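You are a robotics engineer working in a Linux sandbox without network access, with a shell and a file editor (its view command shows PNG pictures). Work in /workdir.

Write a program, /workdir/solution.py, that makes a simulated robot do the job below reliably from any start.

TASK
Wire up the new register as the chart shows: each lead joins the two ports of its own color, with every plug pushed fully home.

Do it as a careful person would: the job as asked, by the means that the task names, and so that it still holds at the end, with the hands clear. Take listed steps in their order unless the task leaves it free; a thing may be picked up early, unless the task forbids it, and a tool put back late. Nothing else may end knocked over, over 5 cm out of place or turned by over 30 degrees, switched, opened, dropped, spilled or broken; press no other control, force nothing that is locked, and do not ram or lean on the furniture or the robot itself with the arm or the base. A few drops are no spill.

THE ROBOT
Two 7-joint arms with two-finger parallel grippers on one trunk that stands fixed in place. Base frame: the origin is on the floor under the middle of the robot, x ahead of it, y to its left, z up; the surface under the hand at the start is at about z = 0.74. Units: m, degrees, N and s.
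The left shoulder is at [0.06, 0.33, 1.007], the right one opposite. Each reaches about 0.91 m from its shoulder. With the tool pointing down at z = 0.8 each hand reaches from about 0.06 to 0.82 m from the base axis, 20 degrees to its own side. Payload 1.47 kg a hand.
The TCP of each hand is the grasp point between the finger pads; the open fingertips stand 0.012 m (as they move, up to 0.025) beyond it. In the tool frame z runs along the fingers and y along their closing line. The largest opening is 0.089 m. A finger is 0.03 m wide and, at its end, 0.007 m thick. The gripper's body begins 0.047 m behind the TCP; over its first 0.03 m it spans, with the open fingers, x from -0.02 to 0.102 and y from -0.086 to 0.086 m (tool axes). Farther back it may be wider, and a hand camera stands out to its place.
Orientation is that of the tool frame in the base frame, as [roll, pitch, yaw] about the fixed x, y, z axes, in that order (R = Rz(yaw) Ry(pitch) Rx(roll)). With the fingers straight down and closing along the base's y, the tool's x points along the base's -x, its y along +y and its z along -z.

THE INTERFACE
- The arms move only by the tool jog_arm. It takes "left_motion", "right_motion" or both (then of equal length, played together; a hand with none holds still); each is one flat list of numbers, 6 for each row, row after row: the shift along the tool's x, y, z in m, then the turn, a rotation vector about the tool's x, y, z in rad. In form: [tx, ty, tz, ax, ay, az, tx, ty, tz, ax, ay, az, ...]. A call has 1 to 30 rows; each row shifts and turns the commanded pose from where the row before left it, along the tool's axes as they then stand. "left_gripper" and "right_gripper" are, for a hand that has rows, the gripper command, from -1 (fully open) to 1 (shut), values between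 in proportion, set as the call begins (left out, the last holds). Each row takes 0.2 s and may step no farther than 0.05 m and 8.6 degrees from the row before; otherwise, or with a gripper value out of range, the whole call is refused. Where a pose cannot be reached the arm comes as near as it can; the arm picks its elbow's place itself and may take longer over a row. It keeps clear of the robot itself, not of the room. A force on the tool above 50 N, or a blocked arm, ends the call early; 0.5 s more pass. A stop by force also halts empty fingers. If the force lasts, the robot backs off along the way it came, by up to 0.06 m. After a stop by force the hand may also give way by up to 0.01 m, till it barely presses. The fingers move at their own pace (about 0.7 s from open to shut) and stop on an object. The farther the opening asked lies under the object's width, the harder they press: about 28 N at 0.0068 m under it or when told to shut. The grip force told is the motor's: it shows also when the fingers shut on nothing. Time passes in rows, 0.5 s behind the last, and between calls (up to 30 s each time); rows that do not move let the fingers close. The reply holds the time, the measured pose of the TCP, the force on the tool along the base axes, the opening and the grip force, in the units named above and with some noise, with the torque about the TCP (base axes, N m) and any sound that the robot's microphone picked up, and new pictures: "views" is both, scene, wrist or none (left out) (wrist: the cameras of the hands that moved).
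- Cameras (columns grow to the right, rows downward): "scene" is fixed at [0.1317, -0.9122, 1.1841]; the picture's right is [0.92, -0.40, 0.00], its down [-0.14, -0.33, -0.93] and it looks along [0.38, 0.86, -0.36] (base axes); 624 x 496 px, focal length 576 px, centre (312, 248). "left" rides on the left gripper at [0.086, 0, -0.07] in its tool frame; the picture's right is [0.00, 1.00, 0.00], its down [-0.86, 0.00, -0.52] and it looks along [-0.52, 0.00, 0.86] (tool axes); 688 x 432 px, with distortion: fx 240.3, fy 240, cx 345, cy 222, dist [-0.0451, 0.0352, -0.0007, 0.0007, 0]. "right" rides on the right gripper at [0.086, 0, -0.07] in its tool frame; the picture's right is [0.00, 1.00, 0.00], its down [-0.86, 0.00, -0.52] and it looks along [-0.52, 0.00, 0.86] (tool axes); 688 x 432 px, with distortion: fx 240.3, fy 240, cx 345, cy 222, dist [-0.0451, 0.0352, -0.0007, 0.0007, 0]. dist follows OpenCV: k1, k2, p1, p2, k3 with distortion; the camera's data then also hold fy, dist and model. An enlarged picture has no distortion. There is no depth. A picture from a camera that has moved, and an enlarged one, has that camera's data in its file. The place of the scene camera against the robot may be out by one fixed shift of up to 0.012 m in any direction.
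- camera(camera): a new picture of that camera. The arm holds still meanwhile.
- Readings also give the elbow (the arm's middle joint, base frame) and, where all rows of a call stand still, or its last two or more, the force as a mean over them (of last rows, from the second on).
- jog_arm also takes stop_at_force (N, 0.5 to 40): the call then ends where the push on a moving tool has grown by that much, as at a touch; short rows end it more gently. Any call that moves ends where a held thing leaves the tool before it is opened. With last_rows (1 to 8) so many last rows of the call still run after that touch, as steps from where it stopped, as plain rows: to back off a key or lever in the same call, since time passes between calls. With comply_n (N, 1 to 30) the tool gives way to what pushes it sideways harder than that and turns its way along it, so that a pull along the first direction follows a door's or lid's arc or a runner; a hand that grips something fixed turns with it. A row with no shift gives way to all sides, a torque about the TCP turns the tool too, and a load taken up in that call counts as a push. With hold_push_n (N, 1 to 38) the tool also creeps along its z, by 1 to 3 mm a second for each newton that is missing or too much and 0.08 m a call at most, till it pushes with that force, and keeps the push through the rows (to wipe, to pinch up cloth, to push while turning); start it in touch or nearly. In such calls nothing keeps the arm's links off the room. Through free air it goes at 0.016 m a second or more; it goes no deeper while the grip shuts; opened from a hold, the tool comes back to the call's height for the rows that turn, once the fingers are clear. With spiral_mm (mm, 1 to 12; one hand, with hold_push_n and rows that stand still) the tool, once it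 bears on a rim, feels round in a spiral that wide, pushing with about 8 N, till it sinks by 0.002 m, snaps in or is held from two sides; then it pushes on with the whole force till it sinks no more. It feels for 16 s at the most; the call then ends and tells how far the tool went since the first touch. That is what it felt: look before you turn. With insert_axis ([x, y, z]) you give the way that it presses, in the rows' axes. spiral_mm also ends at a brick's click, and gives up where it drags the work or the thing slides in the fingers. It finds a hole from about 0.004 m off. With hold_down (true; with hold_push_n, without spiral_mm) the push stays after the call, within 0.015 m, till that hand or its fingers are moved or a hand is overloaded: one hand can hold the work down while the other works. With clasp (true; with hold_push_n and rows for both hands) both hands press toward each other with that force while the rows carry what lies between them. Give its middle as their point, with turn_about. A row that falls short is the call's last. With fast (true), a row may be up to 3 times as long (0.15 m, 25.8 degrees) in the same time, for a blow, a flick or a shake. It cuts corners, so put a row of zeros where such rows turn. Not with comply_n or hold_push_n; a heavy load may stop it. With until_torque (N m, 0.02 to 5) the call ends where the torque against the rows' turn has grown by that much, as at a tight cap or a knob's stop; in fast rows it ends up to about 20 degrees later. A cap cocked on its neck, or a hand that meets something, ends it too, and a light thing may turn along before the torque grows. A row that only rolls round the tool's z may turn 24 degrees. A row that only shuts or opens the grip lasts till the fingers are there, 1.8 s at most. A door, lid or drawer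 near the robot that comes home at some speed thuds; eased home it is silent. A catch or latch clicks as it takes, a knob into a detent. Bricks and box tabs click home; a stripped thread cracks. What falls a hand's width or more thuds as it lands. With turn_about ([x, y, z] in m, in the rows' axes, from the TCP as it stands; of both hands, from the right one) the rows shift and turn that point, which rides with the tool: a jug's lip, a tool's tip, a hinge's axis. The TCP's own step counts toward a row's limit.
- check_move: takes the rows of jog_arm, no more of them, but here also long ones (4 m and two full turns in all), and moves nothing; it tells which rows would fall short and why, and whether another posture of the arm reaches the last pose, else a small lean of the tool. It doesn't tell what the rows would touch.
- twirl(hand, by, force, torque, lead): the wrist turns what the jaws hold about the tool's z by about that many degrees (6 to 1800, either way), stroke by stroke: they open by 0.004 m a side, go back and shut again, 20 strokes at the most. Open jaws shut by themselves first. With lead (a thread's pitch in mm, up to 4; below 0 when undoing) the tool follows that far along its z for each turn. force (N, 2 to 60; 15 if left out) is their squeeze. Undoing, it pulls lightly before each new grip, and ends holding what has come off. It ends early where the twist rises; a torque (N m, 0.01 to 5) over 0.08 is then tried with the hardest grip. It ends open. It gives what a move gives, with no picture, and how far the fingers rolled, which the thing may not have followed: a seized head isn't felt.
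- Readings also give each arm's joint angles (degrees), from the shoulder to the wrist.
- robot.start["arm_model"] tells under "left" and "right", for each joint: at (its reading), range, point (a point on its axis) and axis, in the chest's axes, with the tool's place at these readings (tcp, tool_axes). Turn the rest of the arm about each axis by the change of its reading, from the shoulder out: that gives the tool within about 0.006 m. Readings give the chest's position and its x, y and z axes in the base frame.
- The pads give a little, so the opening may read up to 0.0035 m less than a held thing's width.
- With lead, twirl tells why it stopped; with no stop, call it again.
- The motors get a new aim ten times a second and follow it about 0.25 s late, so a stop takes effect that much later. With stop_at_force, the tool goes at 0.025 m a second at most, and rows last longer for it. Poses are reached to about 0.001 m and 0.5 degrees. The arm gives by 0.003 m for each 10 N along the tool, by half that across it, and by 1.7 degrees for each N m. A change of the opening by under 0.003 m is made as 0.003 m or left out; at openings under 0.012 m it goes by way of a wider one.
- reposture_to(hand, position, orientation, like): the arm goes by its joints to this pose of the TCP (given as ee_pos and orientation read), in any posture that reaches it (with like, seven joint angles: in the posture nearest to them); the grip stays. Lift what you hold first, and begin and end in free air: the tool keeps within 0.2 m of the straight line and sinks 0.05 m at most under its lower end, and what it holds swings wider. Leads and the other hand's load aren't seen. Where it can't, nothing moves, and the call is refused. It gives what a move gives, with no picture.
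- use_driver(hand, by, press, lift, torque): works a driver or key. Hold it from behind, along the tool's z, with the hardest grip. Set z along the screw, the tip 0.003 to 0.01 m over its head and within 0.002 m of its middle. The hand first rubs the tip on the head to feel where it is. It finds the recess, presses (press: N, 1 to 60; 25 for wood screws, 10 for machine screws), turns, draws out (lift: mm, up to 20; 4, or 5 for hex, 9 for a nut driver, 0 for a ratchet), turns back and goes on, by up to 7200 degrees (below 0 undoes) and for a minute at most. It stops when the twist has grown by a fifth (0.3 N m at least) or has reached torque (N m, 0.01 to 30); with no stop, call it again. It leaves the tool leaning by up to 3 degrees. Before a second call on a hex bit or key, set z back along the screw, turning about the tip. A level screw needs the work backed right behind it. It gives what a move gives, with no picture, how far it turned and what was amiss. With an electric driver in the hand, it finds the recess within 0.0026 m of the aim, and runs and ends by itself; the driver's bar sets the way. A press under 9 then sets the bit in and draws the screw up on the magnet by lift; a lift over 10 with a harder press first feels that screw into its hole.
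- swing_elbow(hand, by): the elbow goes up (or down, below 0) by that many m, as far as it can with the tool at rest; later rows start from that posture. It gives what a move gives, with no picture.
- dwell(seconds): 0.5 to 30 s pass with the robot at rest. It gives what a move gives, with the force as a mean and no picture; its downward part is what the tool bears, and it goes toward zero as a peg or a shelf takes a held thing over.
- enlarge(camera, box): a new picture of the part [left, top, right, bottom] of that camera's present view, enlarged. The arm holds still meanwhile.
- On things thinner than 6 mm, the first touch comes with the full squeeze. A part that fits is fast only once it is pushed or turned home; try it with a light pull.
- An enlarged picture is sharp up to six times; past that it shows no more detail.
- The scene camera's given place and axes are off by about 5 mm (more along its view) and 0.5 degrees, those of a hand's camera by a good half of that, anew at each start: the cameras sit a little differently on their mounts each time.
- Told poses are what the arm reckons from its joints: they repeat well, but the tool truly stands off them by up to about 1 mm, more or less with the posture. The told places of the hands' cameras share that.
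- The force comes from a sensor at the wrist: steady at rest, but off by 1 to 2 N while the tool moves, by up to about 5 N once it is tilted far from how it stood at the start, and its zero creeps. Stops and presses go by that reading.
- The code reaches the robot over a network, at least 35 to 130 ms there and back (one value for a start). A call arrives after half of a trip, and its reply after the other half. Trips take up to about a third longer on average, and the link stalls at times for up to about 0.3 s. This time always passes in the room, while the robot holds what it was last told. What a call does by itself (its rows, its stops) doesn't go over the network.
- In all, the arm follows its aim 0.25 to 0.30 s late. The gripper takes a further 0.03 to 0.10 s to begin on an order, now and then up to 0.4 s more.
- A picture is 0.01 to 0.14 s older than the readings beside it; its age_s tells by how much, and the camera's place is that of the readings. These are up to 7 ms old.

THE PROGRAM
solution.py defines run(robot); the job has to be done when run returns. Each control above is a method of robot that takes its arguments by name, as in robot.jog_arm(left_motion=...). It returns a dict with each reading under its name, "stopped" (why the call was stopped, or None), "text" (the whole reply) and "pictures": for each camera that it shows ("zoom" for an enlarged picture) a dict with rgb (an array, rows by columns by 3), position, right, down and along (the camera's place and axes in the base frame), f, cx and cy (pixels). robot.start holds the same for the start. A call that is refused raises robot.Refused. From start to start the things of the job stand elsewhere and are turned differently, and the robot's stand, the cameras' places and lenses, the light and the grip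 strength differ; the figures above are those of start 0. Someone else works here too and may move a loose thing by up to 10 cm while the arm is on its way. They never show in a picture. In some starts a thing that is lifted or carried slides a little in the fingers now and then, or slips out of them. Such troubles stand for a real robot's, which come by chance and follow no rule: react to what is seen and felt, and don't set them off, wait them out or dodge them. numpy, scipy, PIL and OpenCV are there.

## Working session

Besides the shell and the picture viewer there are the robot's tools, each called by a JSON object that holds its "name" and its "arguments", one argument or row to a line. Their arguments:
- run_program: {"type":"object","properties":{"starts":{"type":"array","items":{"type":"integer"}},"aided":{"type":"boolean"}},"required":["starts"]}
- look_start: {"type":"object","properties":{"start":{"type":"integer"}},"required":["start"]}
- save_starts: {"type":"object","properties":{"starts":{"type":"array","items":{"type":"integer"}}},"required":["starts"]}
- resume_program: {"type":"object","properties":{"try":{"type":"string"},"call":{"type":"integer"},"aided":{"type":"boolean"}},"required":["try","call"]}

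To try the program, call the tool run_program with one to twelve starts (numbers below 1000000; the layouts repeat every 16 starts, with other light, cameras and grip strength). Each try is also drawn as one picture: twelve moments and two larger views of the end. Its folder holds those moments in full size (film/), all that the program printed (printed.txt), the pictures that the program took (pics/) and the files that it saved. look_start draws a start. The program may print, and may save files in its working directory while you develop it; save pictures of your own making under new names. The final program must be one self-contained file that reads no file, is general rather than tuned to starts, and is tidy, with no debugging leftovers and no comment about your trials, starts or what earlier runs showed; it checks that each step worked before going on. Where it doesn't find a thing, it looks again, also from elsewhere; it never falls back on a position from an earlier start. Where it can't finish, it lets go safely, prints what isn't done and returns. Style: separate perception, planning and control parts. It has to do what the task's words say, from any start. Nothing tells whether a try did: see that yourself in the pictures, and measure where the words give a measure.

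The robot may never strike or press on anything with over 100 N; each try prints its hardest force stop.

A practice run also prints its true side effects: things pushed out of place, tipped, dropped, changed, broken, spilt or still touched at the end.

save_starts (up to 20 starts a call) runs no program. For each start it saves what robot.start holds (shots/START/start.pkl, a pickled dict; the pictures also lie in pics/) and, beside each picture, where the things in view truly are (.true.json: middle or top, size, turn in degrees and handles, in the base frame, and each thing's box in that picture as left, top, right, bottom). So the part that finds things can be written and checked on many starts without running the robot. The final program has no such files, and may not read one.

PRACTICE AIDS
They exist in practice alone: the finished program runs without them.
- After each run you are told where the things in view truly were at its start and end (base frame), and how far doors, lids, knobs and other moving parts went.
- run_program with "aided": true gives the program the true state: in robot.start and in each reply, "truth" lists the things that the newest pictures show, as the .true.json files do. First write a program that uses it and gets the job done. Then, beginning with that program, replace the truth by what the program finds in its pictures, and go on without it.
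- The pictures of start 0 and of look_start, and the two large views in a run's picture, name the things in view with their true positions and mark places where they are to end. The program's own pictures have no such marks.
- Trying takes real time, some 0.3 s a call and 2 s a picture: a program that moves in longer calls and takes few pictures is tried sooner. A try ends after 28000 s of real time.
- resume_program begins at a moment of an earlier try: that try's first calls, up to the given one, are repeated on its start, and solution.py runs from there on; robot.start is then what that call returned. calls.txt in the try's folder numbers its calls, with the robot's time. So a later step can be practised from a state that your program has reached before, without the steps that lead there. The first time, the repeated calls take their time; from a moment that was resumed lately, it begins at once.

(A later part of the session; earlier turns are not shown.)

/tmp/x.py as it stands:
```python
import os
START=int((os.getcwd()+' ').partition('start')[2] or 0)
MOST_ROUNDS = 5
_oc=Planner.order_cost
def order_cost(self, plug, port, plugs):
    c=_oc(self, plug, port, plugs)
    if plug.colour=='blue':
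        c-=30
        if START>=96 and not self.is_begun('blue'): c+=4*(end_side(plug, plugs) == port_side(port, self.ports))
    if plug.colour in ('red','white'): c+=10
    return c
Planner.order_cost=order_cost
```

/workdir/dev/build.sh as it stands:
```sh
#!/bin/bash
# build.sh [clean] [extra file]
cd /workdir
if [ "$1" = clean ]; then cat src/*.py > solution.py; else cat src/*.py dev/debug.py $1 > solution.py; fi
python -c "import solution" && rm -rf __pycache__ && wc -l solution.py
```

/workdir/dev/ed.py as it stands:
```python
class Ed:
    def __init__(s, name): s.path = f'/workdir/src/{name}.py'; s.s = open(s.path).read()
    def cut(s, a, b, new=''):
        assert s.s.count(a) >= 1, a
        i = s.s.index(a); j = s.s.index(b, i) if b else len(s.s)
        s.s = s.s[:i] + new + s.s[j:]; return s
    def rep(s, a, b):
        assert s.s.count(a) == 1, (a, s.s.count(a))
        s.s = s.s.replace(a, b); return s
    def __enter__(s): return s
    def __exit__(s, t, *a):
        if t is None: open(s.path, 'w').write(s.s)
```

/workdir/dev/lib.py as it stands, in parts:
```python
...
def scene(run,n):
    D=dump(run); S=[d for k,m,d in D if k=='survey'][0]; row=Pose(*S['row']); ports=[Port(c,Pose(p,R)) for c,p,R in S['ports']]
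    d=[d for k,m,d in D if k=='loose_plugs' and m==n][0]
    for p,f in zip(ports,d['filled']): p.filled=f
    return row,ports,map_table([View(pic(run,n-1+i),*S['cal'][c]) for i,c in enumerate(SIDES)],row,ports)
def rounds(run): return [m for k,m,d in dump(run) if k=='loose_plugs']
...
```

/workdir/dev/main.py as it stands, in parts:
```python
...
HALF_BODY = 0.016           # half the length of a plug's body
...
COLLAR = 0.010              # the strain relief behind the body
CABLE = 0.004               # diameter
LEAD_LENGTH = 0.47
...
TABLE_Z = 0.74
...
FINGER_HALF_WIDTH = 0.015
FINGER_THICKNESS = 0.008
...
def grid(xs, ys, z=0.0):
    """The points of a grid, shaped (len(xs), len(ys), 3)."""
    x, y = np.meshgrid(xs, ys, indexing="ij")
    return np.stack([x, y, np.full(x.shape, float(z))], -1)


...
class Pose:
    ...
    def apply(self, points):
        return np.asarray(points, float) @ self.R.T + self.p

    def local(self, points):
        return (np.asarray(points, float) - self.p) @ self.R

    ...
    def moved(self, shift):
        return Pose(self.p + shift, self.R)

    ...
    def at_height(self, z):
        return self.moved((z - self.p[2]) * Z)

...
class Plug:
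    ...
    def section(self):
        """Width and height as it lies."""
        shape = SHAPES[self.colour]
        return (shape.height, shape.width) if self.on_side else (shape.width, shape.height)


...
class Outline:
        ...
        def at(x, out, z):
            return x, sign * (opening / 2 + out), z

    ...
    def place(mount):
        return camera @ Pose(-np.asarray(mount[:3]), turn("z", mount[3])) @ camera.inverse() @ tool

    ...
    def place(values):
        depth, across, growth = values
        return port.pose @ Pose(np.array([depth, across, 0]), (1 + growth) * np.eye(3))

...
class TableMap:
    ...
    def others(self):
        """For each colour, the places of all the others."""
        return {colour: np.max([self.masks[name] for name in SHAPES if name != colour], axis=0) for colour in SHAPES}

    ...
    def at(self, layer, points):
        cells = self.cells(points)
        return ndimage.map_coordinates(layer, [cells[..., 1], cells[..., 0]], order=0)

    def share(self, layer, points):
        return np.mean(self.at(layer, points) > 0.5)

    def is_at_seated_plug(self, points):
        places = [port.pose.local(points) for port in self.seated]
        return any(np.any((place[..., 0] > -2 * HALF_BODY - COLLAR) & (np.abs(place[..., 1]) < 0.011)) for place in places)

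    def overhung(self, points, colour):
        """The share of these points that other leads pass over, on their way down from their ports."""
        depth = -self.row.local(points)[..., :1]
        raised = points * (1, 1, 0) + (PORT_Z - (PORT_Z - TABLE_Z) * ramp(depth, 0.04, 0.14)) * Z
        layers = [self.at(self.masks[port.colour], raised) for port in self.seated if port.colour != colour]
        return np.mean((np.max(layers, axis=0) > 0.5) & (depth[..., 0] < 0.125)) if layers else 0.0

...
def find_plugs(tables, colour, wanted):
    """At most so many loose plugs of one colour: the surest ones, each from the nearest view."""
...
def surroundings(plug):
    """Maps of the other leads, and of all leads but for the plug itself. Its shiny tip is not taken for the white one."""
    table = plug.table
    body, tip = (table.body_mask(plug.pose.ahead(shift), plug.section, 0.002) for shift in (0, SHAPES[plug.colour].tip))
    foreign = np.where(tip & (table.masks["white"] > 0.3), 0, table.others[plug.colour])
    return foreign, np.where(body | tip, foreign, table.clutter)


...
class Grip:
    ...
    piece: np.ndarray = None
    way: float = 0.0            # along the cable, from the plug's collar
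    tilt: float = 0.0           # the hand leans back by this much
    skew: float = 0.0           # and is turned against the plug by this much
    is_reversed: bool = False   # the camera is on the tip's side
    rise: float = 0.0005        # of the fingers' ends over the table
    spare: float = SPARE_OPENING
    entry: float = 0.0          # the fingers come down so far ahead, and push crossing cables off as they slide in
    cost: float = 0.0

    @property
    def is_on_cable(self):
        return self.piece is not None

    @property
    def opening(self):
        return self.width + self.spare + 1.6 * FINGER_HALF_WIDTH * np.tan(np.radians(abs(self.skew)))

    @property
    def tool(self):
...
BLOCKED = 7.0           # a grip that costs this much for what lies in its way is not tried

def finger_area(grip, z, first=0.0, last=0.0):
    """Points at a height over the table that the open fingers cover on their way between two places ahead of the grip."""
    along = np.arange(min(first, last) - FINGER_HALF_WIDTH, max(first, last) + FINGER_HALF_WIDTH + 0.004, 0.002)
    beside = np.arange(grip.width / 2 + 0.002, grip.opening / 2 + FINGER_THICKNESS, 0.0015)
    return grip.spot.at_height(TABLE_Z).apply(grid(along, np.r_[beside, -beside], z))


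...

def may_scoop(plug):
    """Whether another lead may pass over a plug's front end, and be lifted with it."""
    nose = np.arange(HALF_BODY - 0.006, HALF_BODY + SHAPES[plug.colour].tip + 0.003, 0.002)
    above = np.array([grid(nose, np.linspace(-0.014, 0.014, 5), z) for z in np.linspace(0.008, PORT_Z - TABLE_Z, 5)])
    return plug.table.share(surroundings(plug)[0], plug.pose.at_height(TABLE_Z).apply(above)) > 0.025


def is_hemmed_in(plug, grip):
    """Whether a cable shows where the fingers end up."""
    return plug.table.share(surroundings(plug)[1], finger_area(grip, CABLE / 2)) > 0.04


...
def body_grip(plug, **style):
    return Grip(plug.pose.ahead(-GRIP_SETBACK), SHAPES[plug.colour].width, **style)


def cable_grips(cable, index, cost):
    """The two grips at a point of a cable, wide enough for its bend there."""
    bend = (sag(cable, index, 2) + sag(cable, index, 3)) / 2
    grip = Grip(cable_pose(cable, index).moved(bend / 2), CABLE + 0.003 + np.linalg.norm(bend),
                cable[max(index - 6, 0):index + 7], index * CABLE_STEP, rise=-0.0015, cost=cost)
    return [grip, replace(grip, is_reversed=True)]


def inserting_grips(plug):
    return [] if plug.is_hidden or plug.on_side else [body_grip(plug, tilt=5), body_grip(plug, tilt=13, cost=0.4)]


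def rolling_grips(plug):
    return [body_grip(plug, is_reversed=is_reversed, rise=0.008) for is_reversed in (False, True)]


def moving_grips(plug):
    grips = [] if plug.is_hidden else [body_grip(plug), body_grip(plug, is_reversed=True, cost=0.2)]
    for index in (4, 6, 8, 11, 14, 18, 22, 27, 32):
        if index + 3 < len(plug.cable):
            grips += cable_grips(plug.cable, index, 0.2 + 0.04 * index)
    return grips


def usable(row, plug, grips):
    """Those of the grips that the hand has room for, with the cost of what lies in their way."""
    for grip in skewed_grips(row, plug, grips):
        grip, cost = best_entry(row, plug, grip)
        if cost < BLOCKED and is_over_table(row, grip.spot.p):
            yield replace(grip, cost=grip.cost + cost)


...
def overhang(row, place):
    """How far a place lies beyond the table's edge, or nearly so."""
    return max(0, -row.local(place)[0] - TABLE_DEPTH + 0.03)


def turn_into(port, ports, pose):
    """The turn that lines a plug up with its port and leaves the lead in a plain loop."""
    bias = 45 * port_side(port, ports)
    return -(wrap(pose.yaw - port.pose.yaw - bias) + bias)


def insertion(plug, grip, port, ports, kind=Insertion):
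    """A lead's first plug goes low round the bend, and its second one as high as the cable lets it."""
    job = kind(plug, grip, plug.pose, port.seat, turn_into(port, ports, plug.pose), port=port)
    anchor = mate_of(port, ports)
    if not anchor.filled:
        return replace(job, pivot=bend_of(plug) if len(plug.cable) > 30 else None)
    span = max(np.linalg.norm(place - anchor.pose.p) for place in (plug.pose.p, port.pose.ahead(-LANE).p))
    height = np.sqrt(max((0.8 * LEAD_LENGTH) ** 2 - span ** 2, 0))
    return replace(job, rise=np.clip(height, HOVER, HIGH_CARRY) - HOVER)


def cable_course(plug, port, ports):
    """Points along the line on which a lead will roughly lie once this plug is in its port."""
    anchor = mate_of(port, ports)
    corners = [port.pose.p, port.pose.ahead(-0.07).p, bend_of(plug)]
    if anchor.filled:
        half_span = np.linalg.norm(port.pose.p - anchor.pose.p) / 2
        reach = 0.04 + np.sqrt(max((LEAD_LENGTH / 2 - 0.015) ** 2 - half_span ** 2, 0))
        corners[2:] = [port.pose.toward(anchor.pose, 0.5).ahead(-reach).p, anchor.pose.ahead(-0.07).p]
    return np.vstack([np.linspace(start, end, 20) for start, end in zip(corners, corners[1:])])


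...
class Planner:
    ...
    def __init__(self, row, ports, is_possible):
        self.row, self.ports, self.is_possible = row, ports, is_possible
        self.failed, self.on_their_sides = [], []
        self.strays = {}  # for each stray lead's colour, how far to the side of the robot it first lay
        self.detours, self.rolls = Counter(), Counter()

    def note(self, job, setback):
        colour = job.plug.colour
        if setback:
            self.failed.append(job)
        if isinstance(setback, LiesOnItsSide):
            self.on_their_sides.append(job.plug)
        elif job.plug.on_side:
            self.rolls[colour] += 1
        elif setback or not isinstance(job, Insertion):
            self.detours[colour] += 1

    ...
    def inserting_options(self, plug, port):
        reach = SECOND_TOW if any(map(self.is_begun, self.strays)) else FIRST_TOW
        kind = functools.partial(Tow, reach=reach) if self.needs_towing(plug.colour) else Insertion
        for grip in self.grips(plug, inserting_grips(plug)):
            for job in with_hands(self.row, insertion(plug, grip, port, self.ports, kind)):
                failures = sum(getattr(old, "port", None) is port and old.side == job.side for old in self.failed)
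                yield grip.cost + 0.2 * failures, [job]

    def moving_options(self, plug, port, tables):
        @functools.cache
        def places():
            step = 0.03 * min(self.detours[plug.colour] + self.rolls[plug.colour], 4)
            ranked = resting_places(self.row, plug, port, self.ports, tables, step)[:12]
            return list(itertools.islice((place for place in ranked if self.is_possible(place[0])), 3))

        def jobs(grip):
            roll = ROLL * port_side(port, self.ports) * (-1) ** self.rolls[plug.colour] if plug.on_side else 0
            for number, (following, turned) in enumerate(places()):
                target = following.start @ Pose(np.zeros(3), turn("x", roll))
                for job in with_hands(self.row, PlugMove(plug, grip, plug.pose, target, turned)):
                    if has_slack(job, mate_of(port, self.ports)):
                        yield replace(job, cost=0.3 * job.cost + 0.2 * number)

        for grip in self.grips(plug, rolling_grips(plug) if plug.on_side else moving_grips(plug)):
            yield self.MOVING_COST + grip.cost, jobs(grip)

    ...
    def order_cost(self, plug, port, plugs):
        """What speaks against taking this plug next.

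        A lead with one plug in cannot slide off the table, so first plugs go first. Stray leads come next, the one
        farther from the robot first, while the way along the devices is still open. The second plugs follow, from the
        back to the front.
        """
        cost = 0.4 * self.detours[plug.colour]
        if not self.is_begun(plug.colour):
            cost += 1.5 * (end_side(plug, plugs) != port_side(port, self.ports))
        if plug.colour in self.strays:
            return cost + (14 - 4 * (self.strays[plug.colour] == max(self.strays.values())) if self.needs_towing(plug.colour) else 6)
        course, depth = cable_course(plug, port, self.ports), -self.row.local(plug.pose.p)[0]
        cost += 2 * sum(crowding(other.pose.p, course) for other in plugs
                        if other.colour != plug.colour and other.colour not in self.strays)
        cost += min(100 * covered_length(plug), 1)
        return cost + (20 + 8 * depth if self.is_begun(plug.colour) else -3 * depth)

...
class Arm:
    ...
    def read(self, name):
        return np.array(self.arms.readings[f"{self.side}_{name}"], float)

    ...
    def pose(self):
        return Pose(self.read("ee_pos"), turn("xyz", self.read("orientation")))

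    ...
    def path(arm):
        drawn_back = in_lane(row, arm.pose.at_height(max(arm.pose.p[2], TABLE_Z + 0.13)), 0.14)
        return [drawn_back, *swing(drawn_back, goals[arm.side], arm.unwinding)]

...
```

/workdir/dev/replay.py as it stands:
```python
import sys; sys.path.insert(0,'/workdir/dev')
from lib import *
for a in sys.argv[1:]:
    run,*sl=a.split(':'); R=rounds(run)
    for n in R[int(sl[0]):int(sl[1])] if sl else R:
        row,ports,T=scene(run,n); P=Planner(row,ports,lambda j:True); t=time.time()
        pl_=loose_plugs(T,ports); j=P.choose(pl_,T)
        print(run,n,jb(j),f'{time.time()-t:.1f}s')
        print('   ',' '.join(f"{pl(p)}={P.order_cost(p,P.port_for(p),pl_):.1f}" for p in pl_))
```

```bash
cd /workdir; python - <<'E'
import sys; sys.path.insert(0,'dev')
from ed import Ed
with Ed('30_plugs') as e:
    e.rep('''def cable_pose(cable, index):''','''def rests_on_cable(plug):
    """Whether another lead shows on both sides of a plug or its collar, but not on top."""
    along = np.arange(-HALF_BODY - COLLAR - 0.002, HALF_BODY, 0.001)
    beside = plug.section[0] / 2 + np.array([0.003, 0.004, 0.005])
    left, top, right = (plug.table.at(surroundings(plug)[0], plug.pose.apply(grid(along, across))).mean(1).max()
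                        for across in (beside, (-0.001, 0, 0.001), -beside))
    return min(left, right) > 0.5 > top


def cable_pose(cable, index):''')
E
cat > /tmp/r1.py <<'E'
import sys; sys.path.insert(0,'/workdir/dev')
from lib import *
for d in sorted(glob.glob('/workdir/runs/032*')):
    run=os.path.basename(d); B=open(d+'/log.txt').read().split('choose_job:')[1:]
    for i,(n,b) in enumerate(zip(rounds(run),B)):
        m=re.match(r' \w+ (\w+)\[([-\d.]+), ([-\d.]+)\]',b)
        if not m or i<2: continue
        row,ports,T=scene(run,n); c=m.group(1); P=np.array([float(m.group(2)),float(m.group(3))])/1000
        ps=[p for p in find_plugs(T,c,2) if np.linalg.norm(p.pose.p[:2]-P)<0.01]
        if ps and rests_on_cable(ps[0]): print(run,i,b.split('\n')[0][:75],re.findall('do_job: (.*)',b)[:1],re.findall('held_truth: (.*)',b))
E
timeout 550 python /tmp/r1.py
```

```text
032_start64 9  left orange[490.0, -17.0]h64 body[488.0, -22.0] t5 e60 c1.02 -> Insertion  ['SETBACK the plug did not go in'] ['[([0.492, -0.013, 0.749], 82, [0.738, 0.76])]']
032_start67 8  right orange[515.0, -94.0]h66 CABLE[498.0, -153.0] t0 rev e0 c0.44 -> Plug ['OK (37.0s)'] []
032_start68 8  right orange[499.0, -96.0]h48 body[496.0, -100.0] t5 e20 c0.74 -> Insertio ['OK (33.9s)'] ['[([0.501, -0.095, 0.749], 81, [0.738, 0.761])]']
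032_start69 7  left orange[483.0, -27.0]h67 body[481.0, -32.0] t5 e60 c1.02 -> Insertion  ['SETBACK the fingers did not get a clean hold'] []
032_start69 8  left orange[487.0, -18.0]h63 CABLE[465.0, -63.0] t0 rev e0 c0.51 -> PlugMo ['SETBACK a finger came down on something'] []
032_start69 9  left orange[487.0, -18.0]h62 CABLE[445.0, -120.0] t0 rev e0 c0.76 -> PlugM ['OK (0.4s)'] []
032_start71 8  right orange[483.0, -76.0]h64 body[481.0, -81.0] t5 e20 c0.74 -> Insertion ['SETBACK the fingers did not get a clean hold'] []
032_start72 9  left orange[485.0, -20.0]h66 body[483.0, -25.0] t5 e20 c0.74 -> Insertion  ['SETBACK the fingers did not get a clean hold'] []
032_start72 10  left orange[484.0, -18.0]h70 CABLE[467.0, -66.0] t0 rev e0 c0.36 -> PlugMo ['OK (0.4s)'] []
032_start73 7  left orange[482.0, -24.0]h70 CABLE[465.0, -71.0] t0 rev e0 c0.36 -> PlugMo ['OK (33.6s)'] []
032_start75 5  right blue[416.0, -183.0]h-91 body[416.0, -178.0] t5 e20 c0.74 -> Insertio ['SETBACK the plug lies on its side'] []
032_start75 6  right blue[421.0, -158.0]h-91 body[421.0, -153.0] t5 e50 c1.01 -> Insertio ['SETBACK it was held back on the way'] ['[([0.422, -0.141, 0.753], 94, [0.745, 0.76])]']
032_start75 7  right blue[436.0, -198.0]h-103 body[438.0, -193.0] t5 e50 c0.95 -> Inserti ['SETBACK the fingers did not get a clean hold'] []
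032_start75 8  right blue[432.0, -195.0]h-96 CABLE[438.0, -145.0] t0 e0 c0.36 -> PlugMove ['OK (0.3s)'] []
032_start77 17  left blue[446.0, -183.0]h-46 CABLE[411.0, -149.0] t0 rev e0 c0.36 -> PlugM ['SETBACK it was held back on the way'] []
```

```bash
cd /workdir; python - <<'E'
import sys; sys.path.insert(0,'dev')
from ed import Ed
with Ed('40_plan') as e:
    e.cut("def finger_area","def may_scoop",'''def finger_area(grip, z, first=0.0, last=0.0, margin=0.0):
    """Points at this height that the open fingers cover on their way between two places ahead of the grip."""
    reach = FINGER_HALF_WIDTH + margin
    along = np.arange(min(first, last) - reach, max(first, last) + reach + 0.004, 0.002)
    beside = np.arange(grip.width / 2 + 0.002, grip.opening / 2 + FINGER_THICKNESS + margin, 0.0015)
    return grip.spot.at_height(TABLE_Z).apply(grid(along, np.r_[beside, -beside], z))


def obstruction(plug, grip):
    """The cost of what lies where the fingers come down, across what they are to grip, and between the two."""
    table, landing = plug.table, grip.spot.at_height(TABLE_Z).moved(grip.slide)
    foreign, clutter = (table.others[plug.colour], table.clutter) if grip.is_on_cable else surroundings(plug)

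    def plugs_in(area):
        return np.mean(np.minimum(table.at(clutter, area), table.at(table.bodies, area)) > 0.5)

    along, span = np.arange(-FINGER_HALF_WIDTH, FINGER_HALF_WIDTH + 0.004, 0.002), grip.opening / 2 + FINGER_THICKNESS
    between = grid(along, np.linspace(-0.4, 0.4, 5) * grip.width, CABLE if grip.is_on_cable else plug.section[1])
    cost = 6 * table.share(clutter, finger_area(grip, CABLE / 2, grip.entry, grip.entry))
    cost += min(80 * plugs_in(finger_area(grip, 2 * CABLE, grip.entry, grip.entry, 0.002)), 3)
    cost += min(30 * plugs_in(finger_area(grip, 2 * CABLE, grip.entry, grip.entry, 0.010)), 0.8)
    cost += 25 * table.share(foreign, landing.apply(between))
    cost += 25 * table.overhung(landing.apply(grid(along, np.linspace(-span, span, 21))), plug.colour)
    if not grip.entry:
        return cost + (not grip.is_on_cable and may_scoop(plug))
    cost += 6 * table.share(clutter, finger_area(grip, 3 * CABLE, grip.entry, grip.entry))
    cost += 40 * plugs_in(finger_area(grip, 2 * CABLE, grip.entry))
    cost += BLOCKED * table.is_at_seated_plug(finger_area(grip, 0, grip.entry))
    return cost + 0.3 + 7 * abs(grip.entry) + grip.backing_cost * (grip.entry < 0) + 0.3 * is_hemmed_in(plug, grip)


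''')
    e.rep("    cost: float = 0.0\n\n    @property\n    def is_on_cable","    backing_cost: float = 0.2   # of an entry from behind, which leaves the lead on top of those cables\n    cost: float = 0.0\n\n    @property\n    def is_on_cable")
    e.cut("def inserting_grips","def usable",'''def inserting_grips(plug, **style):
    if plug.is_hidden or plug.on_side:
        return []
    cost = 2.5 * rests_on_cable(plug)
    return [body_grip(plug, tilt=5, cost=cost, **style), body_grip(plug, tilt=13, cost=cost + 0.4, **style)]


def moving_grips(plug):
    """Grips on the body, high up if it is to be rolled off its side, and on the cable."""
    grips = []
    if not plug.is_hidden:
        grip = body_grip(plug, rise=0.008) if plug.on_side else body_grip(plug, cost=1.5 * rests_on_cable(plug))
        grips += [grip, replace(grip, is_reversed=True, cost=grip.cost + 0.2)]
    for index in (4, 6, 8, 11, 14, 18, 22, 27, 32, 38):
        if index + 3 < len(plug.cable):
            grips += cable_grips(plug.cable, index, 0.2 + 0.04 * index + 2 * plug.on_side)
    return grips


''')
    e.rep('''                if not anchor.filled:
                    cost += 15 * max(0, overhang(row, pose.apply(plug.pose.local(bend))) - overhang(row, bend))
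''','''                if anchor.filled:
                    cost += 15 * max(0, loop_depth(row, anchor, spot) - 0.23)
                else:
                    cost += 15 * max(0, overhang(row, pose.apply(plug.pose.local(bend))) - overhang(row, bend))
''')
    e.rep('''def turn_into(''','''def loop_depth(row, anchor, place):
    """How far from the devices a lead can reach that has one plug in this port and the other one at this place."""
    x, y, _ = anchor.pose.local(place)
    return (np.sqrt(max((LEAD_LENGTH + 2 * HALF_BODY) ** 2 - y ** 2, 0)) - x) / 2


def turn_into(''')
    e.s=e.s.replace("loop_depth(row, anchor","loop_depth(anchor")
    e.rep("        self.detours, self.rolls = Counter(), Counter()\n","        self.detours, self.rolls, self.setbacks_in_a_row = Counter(), Counter(), Counter()\n")
    e.rep('''        if setback:
            self.failed.append(job)
''','''        self.setbacks_in_a_row[colour] = self.setbacks_in_a_row[colour] + 1 if setback else 0
        job = replace(job, plug=replace(job.plug, table=None))
        if setback:
            self.failed.append(job)
''')
    e.rep('''        for grip in self.grips(plug, inserting_grips(plug)):''','''        for grip in self.grips(plug, inserting_grips(plug, backing_cost=0.2 if kind is Insertion else 1.0)):''')
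    e.rep('''(-1) ** self.rolls[plug.colour] if plug.on_side else 0''','''(-1) ** self.rolls[plug.colour] * (plug.on_side and not grip.is_on_cable)''')
    e.rep("rolling_grips(plug) if plug.on_side else moving_grips(plug)","moving_grips(plug)")
    e.rep("        cost = 0.4 * self.detours[plug.colour]\n","        cost = 0.4 * self.detours[plug.colour] + self.setbacks_in_a_row[plug.colour]\n")
E
grep -n "rolling_grips" src/*.py; timeout 500 python dev/replay.py 032_start64:8:10 032_start69:6:9 032_start71:7:9 032_start72:8:10 032_start73:6:8 032_start67:7:9 032_start77:10:11 033_start84:1:2 033_start93:1:2 033_start92:1:2| grep -v "^  " | cut -c1-200
```

```text
032_start64 224 right orange[525, -8]h-73 body[524.  -3.] t5 e0 c1.35 -> Tow [ 585. -415.]h0 turns 107 73 cost 0.29 1.5s
032_start64 258 right white[425, 33]h-79 body[424.  38.] t5 e-20 c0.66 -> Insertion [584.  10.]h0 turns 101 79 cost 0.10 1.5s
032_start69 207 right orange[502, 6]h-114 body[504.  10.] t5 e60 c1.00 -> Tow [ 585. -415.]h0 turns 66 114 cost 0.25 1.4s
032_start69 239 right yellow[334, -197]h100 body[ 335. -202.] t5 e0 c0.00 -> Insertion [ 585. -210.]h0 turns -80 -100 cost 0.64 1.6s
032_start69 252 right yellow[334, -198]h97 body[ 335. -203.] t5 e0 c0.00 -> Insertion [ 585. -210.]h0 turns -83 -97 cost 0.64 1.7s
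032_start71 206 right orange[510, -58]h-95 body[511. -53.] t5 e60 c1.02 -> Tow [ 585. -466.]h0 turns 85 95 cost 0.35 1.5s
032_start71 240 right white[368, -89]h-98 body[369. -84.] t5 e0 c0.04 -> Insertion [584. -41.]h0 turns 81 99 cost 0.08 1.8s
032_start72 237 right orange[503, 4]h-95 body[504.   9.] t5 e70 c0.81 -> Tow [ 582. -415.]h0 turns 85 95 cost 0.27 1.5s
032_start72 272 right yellow[353, -173]h93 body[ 354. -178.] t5 e0 c0.00 -> Insertion [ 582. -211.]h0 turns -87 -93 cost 0.64 1.5s
032_start73 203 right orange[530, -7]h-70 body[528.  -3.] t5 e0 c1.00 -> Tow [ 584. -416.]h-0 turns 110 70 cost 0.29 1.6s
032_start73 237 right yellow[351, -170]h104 body[ 352. -174.] t5 e0 c0.00 -> Insertion [ 584. -211.]h-0 turns -76 -104 cost 0.63 1.9s
032_start67 223 right orange[619, -66]h-60 body[616. -61.] t5 e0 c0.02 -> Tow [ 687. -517.]h0 turns 120 60 cost 0.41 1.8s
032_start67 257 right yellow[430, -268]h102 body[ 431. -273.] t5 e0 c0.00 -> Insertion [ 687. -311.]h0 turns -79 -101 cost 0.46 1.4s
032_start77 237 right blue[493, -98]h64 CABLE[ 471. -143.] t0 e0 c0.36 -> PlugMove [435. -38.]h64 turns -117 -0 cost 0.04 2.6s
033_start84 38 right yellow[356, -323]h60 body[ 354. -328.] t5 e0 c0.00 -> Insertion [ 585. -520.]h0 turns -120 -60 cost 0.18 3.3s
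033_start93 44 right yellow[312, -135]h76 body[ 311. -140.] t5 e0 c0.00 -> Insertion [ 531. -420.]h-0 turns -104 -76 cost 0.30 3.5s
033_start92 41 left white[404, 22]h-91 body[404.  27.] t5 e20 c0.59 -> Insertion [535. 324.]h-0 turns 89 91 cost 0.46 4.2s
```

```bash
cd /workdir; python - <<'E'
import sys; sys.path.insert(0,'dev')
from ed import Ed
with Ed('40_plan') as e:
    e.rep("return cost + (not grip.is_on_cable and may_scoop(plug))","return cost + 1.5 * (not grip.is_on_cable and may_scoop(plug))")
    e.rep("0.2 if kind is Insertion else 1.0","0.2 if kind is Insertion else 0.8")
E
echo "MOST_ROUNDS = 32" > /tmp/x.py; dev/build.sh /tmp/x.py
```

```text
1979 solution.py
```

{"name": "run_program", "arguments": {
  "starts": [113,114,116,117,118,122,123,124,125,126],
  "aided": true
}}

```text
start 113: the program ran to its end; ended at 1047 s after 553 calls; force stops 0; side effects: none; picture: runs/034_start113/film.png
truly, at the start (base frame, m): white lead middle [0.457, 0.227, 0.743]; white plug middle [0.429, 0.061, 0.746], turned 177.0 degrees; white plug middle [0.471, 0.112, 0.746], turned 177.0 degrees; blue lead middle [0.455, -0.395, 0.743]; blue plug middle [0.541, -0.253, 0.745], turned -37.0 degrees; blue plug middle [0.542, -0.316, 0.745], turned -38.0 degrees; red lead middle [0.363, 0.145, 0.743]; red plug middle [0.334, -0.021, 0.745], turned 176.0 degrees; red plug middle [0.377, 0.03, 0.745], turned 176.0 degrees; green lead middle [0.538, -0.255, 0.745]; green plug middle [0.478, -0.102, 0.745], turned 21.0 degrees; green plug middle [0.534, -0.138, 0.745], turned 21.0 degrees; orange lead middle [0.52, 0.154, 0.743]; orange plug middle [0.509, -0.016, 0.747], turned -178.0 degrees; orange plug middle [0.546, 0.039, 0.747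], turned -178.0 degrees; yellow lead middle [0.373, -0.365, 0.744]
truly, at the end (base frame, m): white lead middle [0.473, 0.176, 0.754]; white plug middle [0.584, 0.01, 0.776], turned -90.0 degrees; white plug middle [0.584, 0.325, 0.776], turned -90.0 degrees; blue lead middle [0.461, 0.084, 0.757]; blue plug middle [0.583, 0.234, 0.776], turned -89.0 degrees; blue plug middle [0.583, -0.034, 0.776], turned -90.0 degrees; red lead middle [0.453, 0.039, 0.756]; red plug middle [0.583, -0.078, 0.776], turned -90.0 degrees; red plug middle [0.583, 0.118, 0.776], turned -90.0 degrees; green lead middle [0.474, -0.202, 0.758]; green plug middle [0.583, -0.305, 0.776], turned -91.0 degrees; green plug middle [0.583, -0.122, 0.776], turned -90.0 degrees; orange lead middle [0.461, -0.296, 0.754]; orange plug middle [0.585, -0.415, 0.776], turned -90.0 degrees; orange plug middle [0.585, -0.166, 0.776], turned -90.0 degrees; yellow lead middle [0.47, -0.35, 0.753]
blue lead: the plug did not go in; looking again.
All leads are plugged in.
clock 1046.4 calls 553

start 114: the program ran to its end; ended at 858 s after 468 calls; force stops 0; side effects: none; picture: runs/034_start114/film.png
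truly, at the start (base frame, m): white lead middle [0.498, 0.234, 0.743]; white plug middle [0.467, 0.062, 0.746], turned 175.0 degrees; white plug middle [0.509, 0.128, 0.746], turned 172.0 degrees; blue lead middle [0.547, -0.282, 0.743]; blue plug middle [0.545, -0.114, 0.745], turned -5.0 degrees; blue plug middle [0.579, -0.171, 0.745], turned -5.0 degrees; red lead middle [0.367, 0.131, 0.743]; red plug middle [0.387, -0.036, 0.745], turned -167.0 degrees; red plug middle [0.413, 0.025, 0.745], turned -167.0 degrees; green lead middle [0.455, -0.309, 0.743]; green plug middle [0.465, -0.14, 0.745], turned -9.0 degrees; green plug middle [0.495, -0.2, 0.745], turned -9.0 degrees; orange lead middle [0.549, 0.201, 0.744]; orange plug middle [0.537, 0.032, 0.747], turned -179.0 degrees; orange plug middle [0.575, 0.084, 0.747], turned -178.0 degrees; yellow lead middle [0.37, -0.316, 0.743]
truly, at the end (base frame, m): white lead middle [0.535, 0.223, 0.754]; white plug middle [0.634, 0.06, 0.776], turned -91.0 degrees; white plug middle [0.634, 0.375, 0.776], turned -89.0 degrees; blue lead middle [0.511, 0.137, 0.757]; blue plug middle [0.633, 0.285, 0.776], turned -89.0 degrees; blue plug middle [0.633, 0.016, 0.776], turned -91.0 degrees; red lead middle [0.505, 0.094, 0.755]; red plug middle [0.633, -0.028, 0.776], turned -90.0 degrees; red plug middle [0.633, 0.168, 0.775], turned -90.0 degrees; green lead middle [0.503, -0.184, 0.753]; green plug middle [0.633, -0.072, 0.776], turned -90.0 degrees; green plug middle [0.633, -0.255, 0.775], turned -90.0 degrees; orange lead middle [0.513, -0.257, 0.758]; orange plug middle [0.635, -0.365, 0.776], turned -90.0 degrees; orange plug middle [0.635, -0.116, 0.776], turned -90.0 degrees; yellow lead middle [0.519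, -0.312, 0.757]
green lead: the plug did not go in; looking again.
All leads are plugged in.
clock 858.0 calls 468

start 116: the program ran to its end; ended at 1324 s after 802 calls; force stops 0; side effects: none; picture: runs/034_start116/film.png
truly, at the start (base frame, m): white lead middle [0.348, 0.159, 0.753]; white plug middle [0.43, 0.02, 0.746], turned -85.0 degrees; white plug middle [0.429, 0.075, 0.746], turned 102.0 degrees; blue lead middle [0.458, -0.337, 0.743]; blue plug middle [0.496, -0.173, 0.745], turned -18.0 degrees; blue plug middle [0.515, -0.236, 0.745], turned -20.0 degrees; red lead middle [0.269, 0.195, 0.724]; red plug middle [0.346, 0.033, 0.745], turned -155.0 degrees; red plug middle [0.334, 0.138, 0.746], turned -162.0 degrees; green lead middle [0.401, -0.342, 0.743]; green plug middle [0.372, -0.176, 0.745], turned 4.0 degrees; green plug middle [0.415, -0.227, 0.745], turned 3.0 degrees; orange lead middle [0.48, 0.094, 0.743]; orange plug middle [0.501, -0.076, 0.747], turned -167.0 degrees; orange plug middle [0.527, -0.014, 0.747], turned -167.0 degrees; yellow lead middle [0.282, -0.411, 0.736]
truly, at the end (base frame, m): white lead middle [0.471, 0.173, 0.757]; white plug middle [0.584, 0.01, 0.776], turned -91.0 degrees; white plug middle [0.584, 0.325, 0.776], turned -58.0 degrees; blue lead middle [0.471, 0.092, 0.764]; blue plug middle [0.583, 0.234, 0.776], turned -89.0 degrees; blue plug middle [0.583, -0.034, 0.776], turned 90.0 degrees; red lead middle [0.454, 0.036, 0.752]; red plug middle [0.583, -0.078, 0.775], turned -90.0 degrees; red plug middle [0.583, 0.118, 0.776], turned -90.0 degrees; green lead middle [0.491, -0.188, 0.758]; green plug middle [0.583, -0.122, 0.775], turned 90.0 degrees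; green plug middle [0.583, -0.305, 0.776], turned -91.0 degrees; orange lead middle [0.458, -0.28, 0.755]; orange plug middle [0.585, -0.415, 0.776], turned -91.0 degrees; orange plug middle [0.585, -0.167, 0.776], turned -89.0 degrees; yellow lead middle [0.471, -0.366, 0.755]
red lead: the plug did not go in; looking again.
red lead: the plug did not go in; looking again.
blue lead: there is no room for the fingers; looking again.
blue lead: there is no room for the fingers; looking again.
blue lead: there is no room for the fingers; looking again.
orange lead: a finger came down on something; looking again.
All leads are plugged in.
clock 1324.0 calls 802

start 117: the program ran to its end; ended at 780 s after 423 calls; force stops 0; side effects: none; picture: runs/034_start117/film.png
truly, at the start (base frame, m): white lead middle [0.455, 0.025, 0.743]; white plug middle [0.441, -0.137, 0.746], turned 171.0 degrees; white plug middle [0.488, -0.09, 0.746], turned 171.0 degrees; blue lead middle [0.519, -0.348, 0.743]; blue plug middle [0.5, -0.18, 0.745], turned 1.0 degrees; blue plug middle [0.54, -0.234, 0.745], turned 1.0 degrees; red lead middle [0.334, 0.128, 0.743]; red plug middle [0.352, -0.04, 0.745], turned -168.0 degrees; red plug middle [0.379, 0.021, 0.745], turned -168.0 degrees; green lead middle [0.425, -0.34, 0.743]; green plug middle [0.39, -0.175, 0.745], turned 6.0 degrees; green plug middle [0.434, -0.224, 0.745], turned 6.0 degrees; orange lead middle [0.553, 0.16, 0.743]; orange plug middle [0.501, 0.005, 0.747], turned 155.0 degrees; orange plug middle [0.559, 0.037, 0.747], turned 155.0 degrees; yellow lead middle [0.373, -0.362, 0.743]
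truly, at the end (base frame, m): white lead middle [0.47, 0.158, 0.756]; white plug middle [0.584, 0.01, 0.776], turned -90.0 degrees; white plug middle [0.583, 0.324, 0.775], turned -89.0 degrees; blue lead middle [0.466, 0.103, 0.758]; blue plug middle [0.583, 0.234, 0.775], turned -89.0 degrees; blue plug middle [0.583, -0.034, 0.776], turned -91.0 degrees; red lead middle [0.454, 0.038, 0.752]; red plug middle [0.583, -0.078, 0.776], turned -90.0 degrees; red plug middle [0.583, 0.117, 0.775], turned -89.0 degrees; green lead middle [0.453, -0.235, 0.754]; green plug middle [0.583, -0.122, 0.776], turned -90.0 degrees; green plug middle [0.583, -0.305, 0.775], turned -91.0 degrees; orange lead middle [0.455, -0.288, 0.756]; orange plug middle [0.585, -0.415, 0.776], turned -91.0 degrees; orange plug middle [0.585, -0.166, 0.776], turned -90.0 degrees; yellow lead middle [0.47, -0.373, 0.757]
All leads are plugged in.
clock 780.2 calls 423

start 118: the program ran to its end; ended at 842 s after 451 calls; force stops 0; side effects: none; picture: runs/034_start118/film.png
truly, at the start (base frame, m): white lead middle [0.48, 0.267, 0.743]; white plug middle [0.531, 0.106, 0.746], turned -156.0 degrees; white plug middle [0.546, 0.171, 0.746], turned -156.0 degrees; blue lead middle [0.628, -0.274, 0.743]; blue plug middle [0.593, -0.112, 0.745], turned 12.0 degrees; blue plug middle [0.643, -0.156, 0.745], turned 12.0 degrees; red lead middle [0.407, 0.231, 0.742]; red plug middle [0.456, 0.069, 0.745], turned -157.0 degrees; red plug middle [0.471, 0.134, 0.745], turned -157.0 degrees; green lead middle [0.459, -0.334, 0.743]; green plug middle [0.518, -0.176, 0.745], turned -26.0 degrees; green plug middle [0.529, -0.242, 0.745], turned -26.0 degrees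; orange lead middle [0.611, 0.144, 0.743]; orange plug middle [0.561, -0.019, 0.747], turned 169.0 degrees; orange plug middle [0.61, 0.026, 0.747], turned 169.0 degrees; yellow lead middle [0.406, -0.257, 0.742]
truly, at the end (base frame, m): white lead middle [0.572, 0.225, 0.755]; white plug middle [0.684, 0.06, 0.776], turned -90.0 degrees; white plug middle [0.684, 0.375, 0.776], turned -89.0 degrees; blue lead middle [0.559, 0.141, 0.758]; blue plug middle [0.683, 0.283, 0.776], turned -86.0 degrees; blue plug middle [0.683, 0.017, 0.776], turned -92.0 degrees; red lead middle [0.554, 0.091, 0.754]; red plug middle [0.683, -0.028, 0.776], turned -90.0 degrees; red plug middle [0.683, 0.168, 0.776], turned -90.0 degrees; green lead middle [0.553, -0.185, 0.753]; green plug middle [0.683, -0.072, 0.776], turned -90.0 degrees; green plug middle [0.683, -0.255, 0.776], turned -90.0 degrees; orange lead middle [0.564, -0.248, 0.757]; orange plug middle [0.685, -0.365, 0.776], turned -90.0 degrees; orange plug middle [0.685, -0.117, 0.776], turned -89.0 degrees; yellow lead middle [0.569, -0.313, 0.756]
white lead: it was held back on the way; looking again.
All leads are plugged in.
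clock 841.6 calls 451

start 122: the program ran to its end; ended at 859 s after 464 calls; force stops 0; side effects: none; picture: runs/034_start122/film.png
truly, at the start (base frame, m): white lead middle [0.411, 0.015, 0.745]; white plug middle [0.473, -0.134, 0.746], turned -161.0 degrees; white plug middle [0.478, -0.085, 0.746], turned -152.0 degrees; blue lead middle [0.568, -0.502, 0.743]; blue plug middle [0.557, -0.334, 0.745], turned -2.0 degrees; blue plug middle [0.594, -0.389, 0.745], turned -2.0 degrees; red lead middle [0.379, -0.012, 0.744]; red plug middle [0.368, -0.181, 0.745], turned -178.0 degrees; red plug middle [0.404, -0.125, 0.745], turned -176.0 degrees; green lead middle [0.475, -0.419, 0.743]; green plug middle [0.465, -0.251, 0.745], turned 2.0 degrees; green plug middle [0.498, -0.305, 0.745], turned -7.0 degrees; orange lead middle [0.574, 0.108, 0.743]; orange plug middle [0.576, -0.063, 0.747], turned -173.0 degrees; orange plug middle [0.608, -0.005, 0.747], turned -173.0 degrees; yellow lead middle [0.375, -0.435, 0.743]
truly, at the end (base frame, m): white lead middle [0.576, 0.063, 0.757]; white plug middle [0.634, -0.09, 0.776], turned -90.0 degrees; white plug middle [0.634, 0.224, 0.776], turned -88.0 degrees; blue lead middle [0.533, -0.048, 0.761]; blue plug middle [0.633, 0.133, 0.776], turned -86.0 degrees; blue plug middle [0.632, -0.135, 0.775], turned -88.0 degrees; red lead middle [0.54, -0.02, 0.762]; red plug middle [0.633, -0.178, 0.775], turned -90.0 degrees; red plug middle [0.633, 0.019, 0.776], turned -94.0 degrees; green lead middle [0.501, -0.331, 0.754]; green plug middle [0.633, -0.222, 0.776], turned -90.0 degrees; green plug middle [0.633, -0.405, 0.776], turned -90.0 degrees; orange lead middle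 [0.508, -0.382, 0.755]; orange plug middle [0.635, -0.515, 0.776], turned -91.0 degrees; orange plug middle [0.635, -0.267, 0.776], turned -89.0 degrees; yellow lead middle [0.52, -0.473, 0.758]
orange lead: it was held back on the way; looking again.
white lead: it was held back on the way; looking again.
All leads are plugged in.
clock 859.0 calls 464

start 123: the program ran to its end; ended at 1042 s after 579 calls; force stops 0; side effects: none; picture: runs/034_start123/film.png
truly, at the start (base frame, m): white lead middle [0.375, 0.254, 0.743]; white plug middle [0.372, 0.085, 0.746], turned -175.0 degrees; white plug middle [0.406, 0.142, 0.746], turned -175.0 degrees; blue lead middle [0.479, -0.367, 0.743]; blue plug middle [0.458, -0.201, 0.745], turned 1.0 degrees; blue plug middle [0.498, -0.251, 0.745], turned 1.0 degrees; red lead middle [0.312, 0.075, 0.743]; red plug middle [0.283, -0.091, 0.745], turned 176.0 degrees; red plug middle [0.326, -0.04, 0.745], turned 176.0 degrees; green lead middle [0.455, -0.233, 0.743]; green plug middle [0.436, -0.065, 0.745], turned 1.0 degrees; green plug middle [0.476, -0.119, 0.745], turned 1.0 degrees; orange lead middle [0.468, 0.203, 0.743]; orange plug middle [0.456, 0.033, 0.747], turned -178.0 degrees; orange plug middle [0.493, 0.088, 0.747], turned -178.0 degrees; yellow lead middle [0.313, -0.335, 0.743]
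truly, at the end (base frame, m): white lead middle [0.419, 0.221, 0.757]; white plug middle [0.534, 0.06, 0.776], turned -90.0 degrees; white plug middle [0.534, 0.375, 0.775], turned -89.0 degrees; blue lead middle [0.423, 0.118, 0.757]; blue plug middle [0.533, 0.285, 0.776], turned -89.0 degrees; blue plug middle [0.533, 0.016, 0.776], turned -90.0 degrees; red lead middle [0.407, 0.101, 0.756]; red plug middle [0.533, -0.028, 0.776], turned -90.0 degrees; red plug middle [0.533, 0.168, 0.775], turned -90.0 degrees; green lead middle [0.431, -0.109, 0.755]; green plug middle [0.533, -0.072, 0.775], turned -90.0 degrees; green plug middle [0.533, -0.255, 0.776], turned -91.0 degrees; orange lead middle [0.407, -0.228, 0.754]; orange plug middle [0.535, -0.365, 0.776], turned -90.0 degrees; orange plug middle [0.535, -0.116, 0.776], turned -90.0 degrees; yellow lead middle [0.42, -0.322, 0.757]
blue lead: the fingers did not get a clean hold; looking again.
blue lead: the fingers did not get a clean hold; looking again.
blue lead: the fingers did not get a clean hold; looking again.
All leads are plugged in.
clock 1041.5 calls 579

start 124: the program ran to its end; ended at 1470 s after 747 calls; force stops 0; side effects: none; picture: runs/034_start124/film.png
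truly, at the start (base frame, m): white lead middle [0.35, 0.121, 0.743]; white plug middle [0.34, -0.048, 0.746], turned -177.0 degrees; white plug middle [0.376, 0.008, 0.746], turned -177.0 degrees; blue lead middle [0.412, -0.325, 0.744]; blue plug middle [0.454, -0.159, 0.745], turned -24.0 degrees; blue plug middle [0.47, -0.231, 0.745], turned -8.0 degrees; red lead middle [0.291, 0.16, 0.743]; red plug middle [0.275, -0.008, 0.745], turned -179.0 degrees; red plug middle [0.314, 0.046, 0.745], turned -179.0 degrees; green lead middle [0.386, -0.34, 0.744]; green plug middle [0.367, -0.172, 0.745], turned -2.0 degrees; green plug middle [0.404, -0.227, 0.746], turned -2.0 degrees; orange lead middle [0.494, 0.134, 0.743]; orange plug middle [0.446, -0.027, 0.747], turned 163.0 degrees; orange plug middle [0.499, 0.014, 0.747], turned 163.0 degrees; yellow lead middle [0.254, -0.307, 0.742]
truly, at the end (base frame, m): white lead middle [0.42, 0.173, 0.757]; white plug middle [0.534, 0.01, 0.776], turned -90.0 degrees; white plug middle [0.534, 0.325, 0.776], turned -89.0 degrees; blue lead middle [0.441, 0.049, 0.756]; blue plug middle [0.533, 0.234, 0.776], turned -87.0 degrees; blue plug middle [0.533, -0.033, 0.775], turned -92.0 degrees; red lead middle [0.404, 0.039, 0.753]; red plug middle [0.533, -0.078, 0.776], turned -90.0 degrees; red plug middle [0.533, 0.118, 0.775], turned -90.0 degrees; green lead middle [0.426, -0.185, 0.754]; green plug middle [0.432, -0.109, 0.751], turned 143.0 degrees; green plug middle [0.533, -0.305, 0.775], turned -90.0 degrees; orange lead middle [0.416, -0.3, 0.756]; orange plug middle [0.535, -0.415, 0.776], turned -90.0 degrees; orange plug middle [0.535, -0.166, 0.776], turned -89.0 degrees; yellow lead middle [0.42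, -0.366, 0.755]
blue lead: the plug did not go in; looking again.
orange lead: the fingers did not get a clean hold; looking again.
green lead: it was held back on the way; looking again.
green lead: it was held back on the way; looking again.
green lead: the plug lies on its side; looking again.
green lead: the plug lies on its side; looking again.
green lead: the plug lies on its side; looking again.
green lead: the plug lies on its side; looking again.
green lead: the plug did not go in; looking again.
green lead: the plug lies on its side; looking again.
green lead: the plug lies on its side; looking again.
green lead: the plug lies on its side; looking again.
green lead: the plug lies on its side; looking again.
green lead: the plug lies on its side; looking again.
Not done: the green lead(s).
clock 1469.8 calls 747

start 125: the program ran to its end; ended at 1625 s after 974 calls; force stops 0; side effects: none; picture: runs/034_start125/film.png
truly, at the start (base frame, m): white lead middle [0.395, 0.21, 0.743]; white plug middle [0.351, 0.047, 0.746], turned 171.0 degrees; white plug middle [0.398, 0.094, 0.746], turned 171.0 degrees; blue lead middle [0.41, -0.247, 0.744]; blue plug middle [0.477, -0.094, 0.746], turned -31.0 degrees; blue plug middle [0.489, -0.159, 0.746], turned -30.0 degrees; red lead middle [0.327, 0.306, 0.743]; red plug middle [0.31, 0.138, 0.745], turned 180.0 degrees; red plug middle [0.349, 0.192, 0.745], turned 180.0 degrees; green lead middle [0.426, -0.174, 0.743]; green plug middle [0.351, -0.024, 0.745], turned 21.0 degrees; green plug middle [0.407, -0.059, 0.745], turned 22.0 degrees; orange lead middle [0.437, 0.188, 0.743]; orange plug middle [0.429, 0.02, 0.747], turned -156.0 degrees; orange plug middle [0.443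, 0.085, 0.747], turned -156.0 degrees; yellow lead middle [0.262, -0.241, 0.743]
truly, at the end (base frame, m): white lead middle [0.422, 0.316, 0.75]; white plug middle [0.534, 0.425, 0.776], turned -90.0 degrees; white plug middle [0.407, 0.145, 0.746], turned 176.0 degrees; blue lead middle [0.456, 0.144, 0.768]; blue plug middle [0.533, 0.334, 0.776], turned -87.0 degrees; blue plug middle [0.488, 0.008, 0.749], turned -59.0 degrees; red lead middle [0.375, 0.282, 0.747]; red plug middle [0.255, 0.14, 0.745], turned 163.0 degrees; red plug middle [0.533, 0.218, 0.776], turned -90.0 degrees; green lead middle [0.458, -0.024, 0.765]; green plug middle [0.419, 0.166, 0.749], turned 78.0 degrees; green plug middle [0.533, -0.204, 0.776], turned -94.0 degrees; orange lead middle [0.414, -0.17, 0.76]; orange plug middle [0.535, -0.315, 0.776], turned -90.0 degrees; orange plug middle [0.535, -0.066, 0.776], turned -90.0 degrees; yellow lead middle [0.42, -0.272, 0.757]
blue lead: it is no longer where it lay; looking again.
blue lead: it was held back on the way; looking again.
blue lead: the plug lies on its side; looking again.
blue lead: the plug did not go in; looking again.
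blue lead: the plug did not go in; looking again.
blue lead: the plug did not go in; looking again.
blue lead: it is no longer where it lay; looking again.
blue lead: a finger came down on something; looking again.
blue lead: a finger came down on something; looking again.
blue lead: a finger came down on something; looking again.
blue lead: a finger came down on something; looking again.
blue lead: the plug did not go in; looking again.
blue lead: it is no longer where it lay; looking again.
blue lead: it is no longer where it lay; looking again.
blue lead: the plug did not go in; looking again.
blue lead: it is no longer where it lay; looking again.
blue lead: it is no longer where it lay; looking again.
blue lead: it is no longer where it lay; looking again.
Not done: the red, green, blue, white lead(s).
clock 1624.7 calls 974

start 126: the program ran to its end; ended at 776 s after 408 calls; force stops 0; side effects: none; picture: runs/034_start126/film.png
truly, at the start (base frame, m): white lead middle [0.388, 0.17, 0.743]; white plug middle [0.423, 0.005, 0.746], turned -162.0 degrees; white plug middle [0.443, 0.069, 0.746], turned -162.0 degrees; blue lead middle [0.46, -0.339, 0.743]; blue plug middle [0.511, -0.178, 0.745], turned -24.0 degrees; blue plug middle [0.525, -0.243, 0.745], turned -24.0 degrees; red lead middle [0.303, 0.182, 0.742]; red plug middle [0.346, 0.018, 0.745], turned -159.0 degrees; red plug middle [0.363, 0.083, 0.745], turned -159.0 degrees; green lead middle [0.354, -0.29, 0.743]; green plug middle [0.407, -0.132, 0.745], turned -21.0 degrees; green plug middle [0.423, -0.193, 0.745], turned -24.0 degrees; orange lead middle [0.51, 0.091, 0.743]; orange plug middle [0.479, -0.077, 0.747], turned 175.0 degrees; orange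 plug middle [0.522, -0.026, 0.747], turned 175.0 degrees; yellow lead middle [0.342, -0.374, 0.744]
truly, at the end (base frame, m): white lead middle [0.471, 0.165, 0.756]; white plug middle [0.584, 0.01, 0.776], turned -90.0 degrees; white plug middle [0.584, 0.325, 0.776], turned -89.0 degrees; blue lead middle [0.467, 0.104, 0.758]; blue plug middle [0.583, 0.235, 0.776], turned -90.0 degrees; blue plug middle [0.583, -0.034, 0.776], turned -91.0 degrees; red lead middle [0.455, 0.041, 0.753]; red plug middle [0.583, -0.078, 0.776], turned -90.0 degrees; red plug middle [0.583, 0.118, 0.776], turned -90.0 degrees; green lead middle [0.453, -0.235, 0.752]; green plug middle [0.583, -0.122, 0.776], turned -90.0 degrees; green plug middle [0.583, -0.305, 0.776], turned -90.0 degrees; orange lead middle [0.458, -0.281, 0.757]; orange plug middle [0.585, -0.415, 0.776], turned -91.0 degrees; orange plug middle [0.585, -0.166, 0.776], turned -89.0 degrees; yellow lead middle [0.487, -0.359, 0.762]
All leads are plugged in.
clock 775.7 calls 408
```

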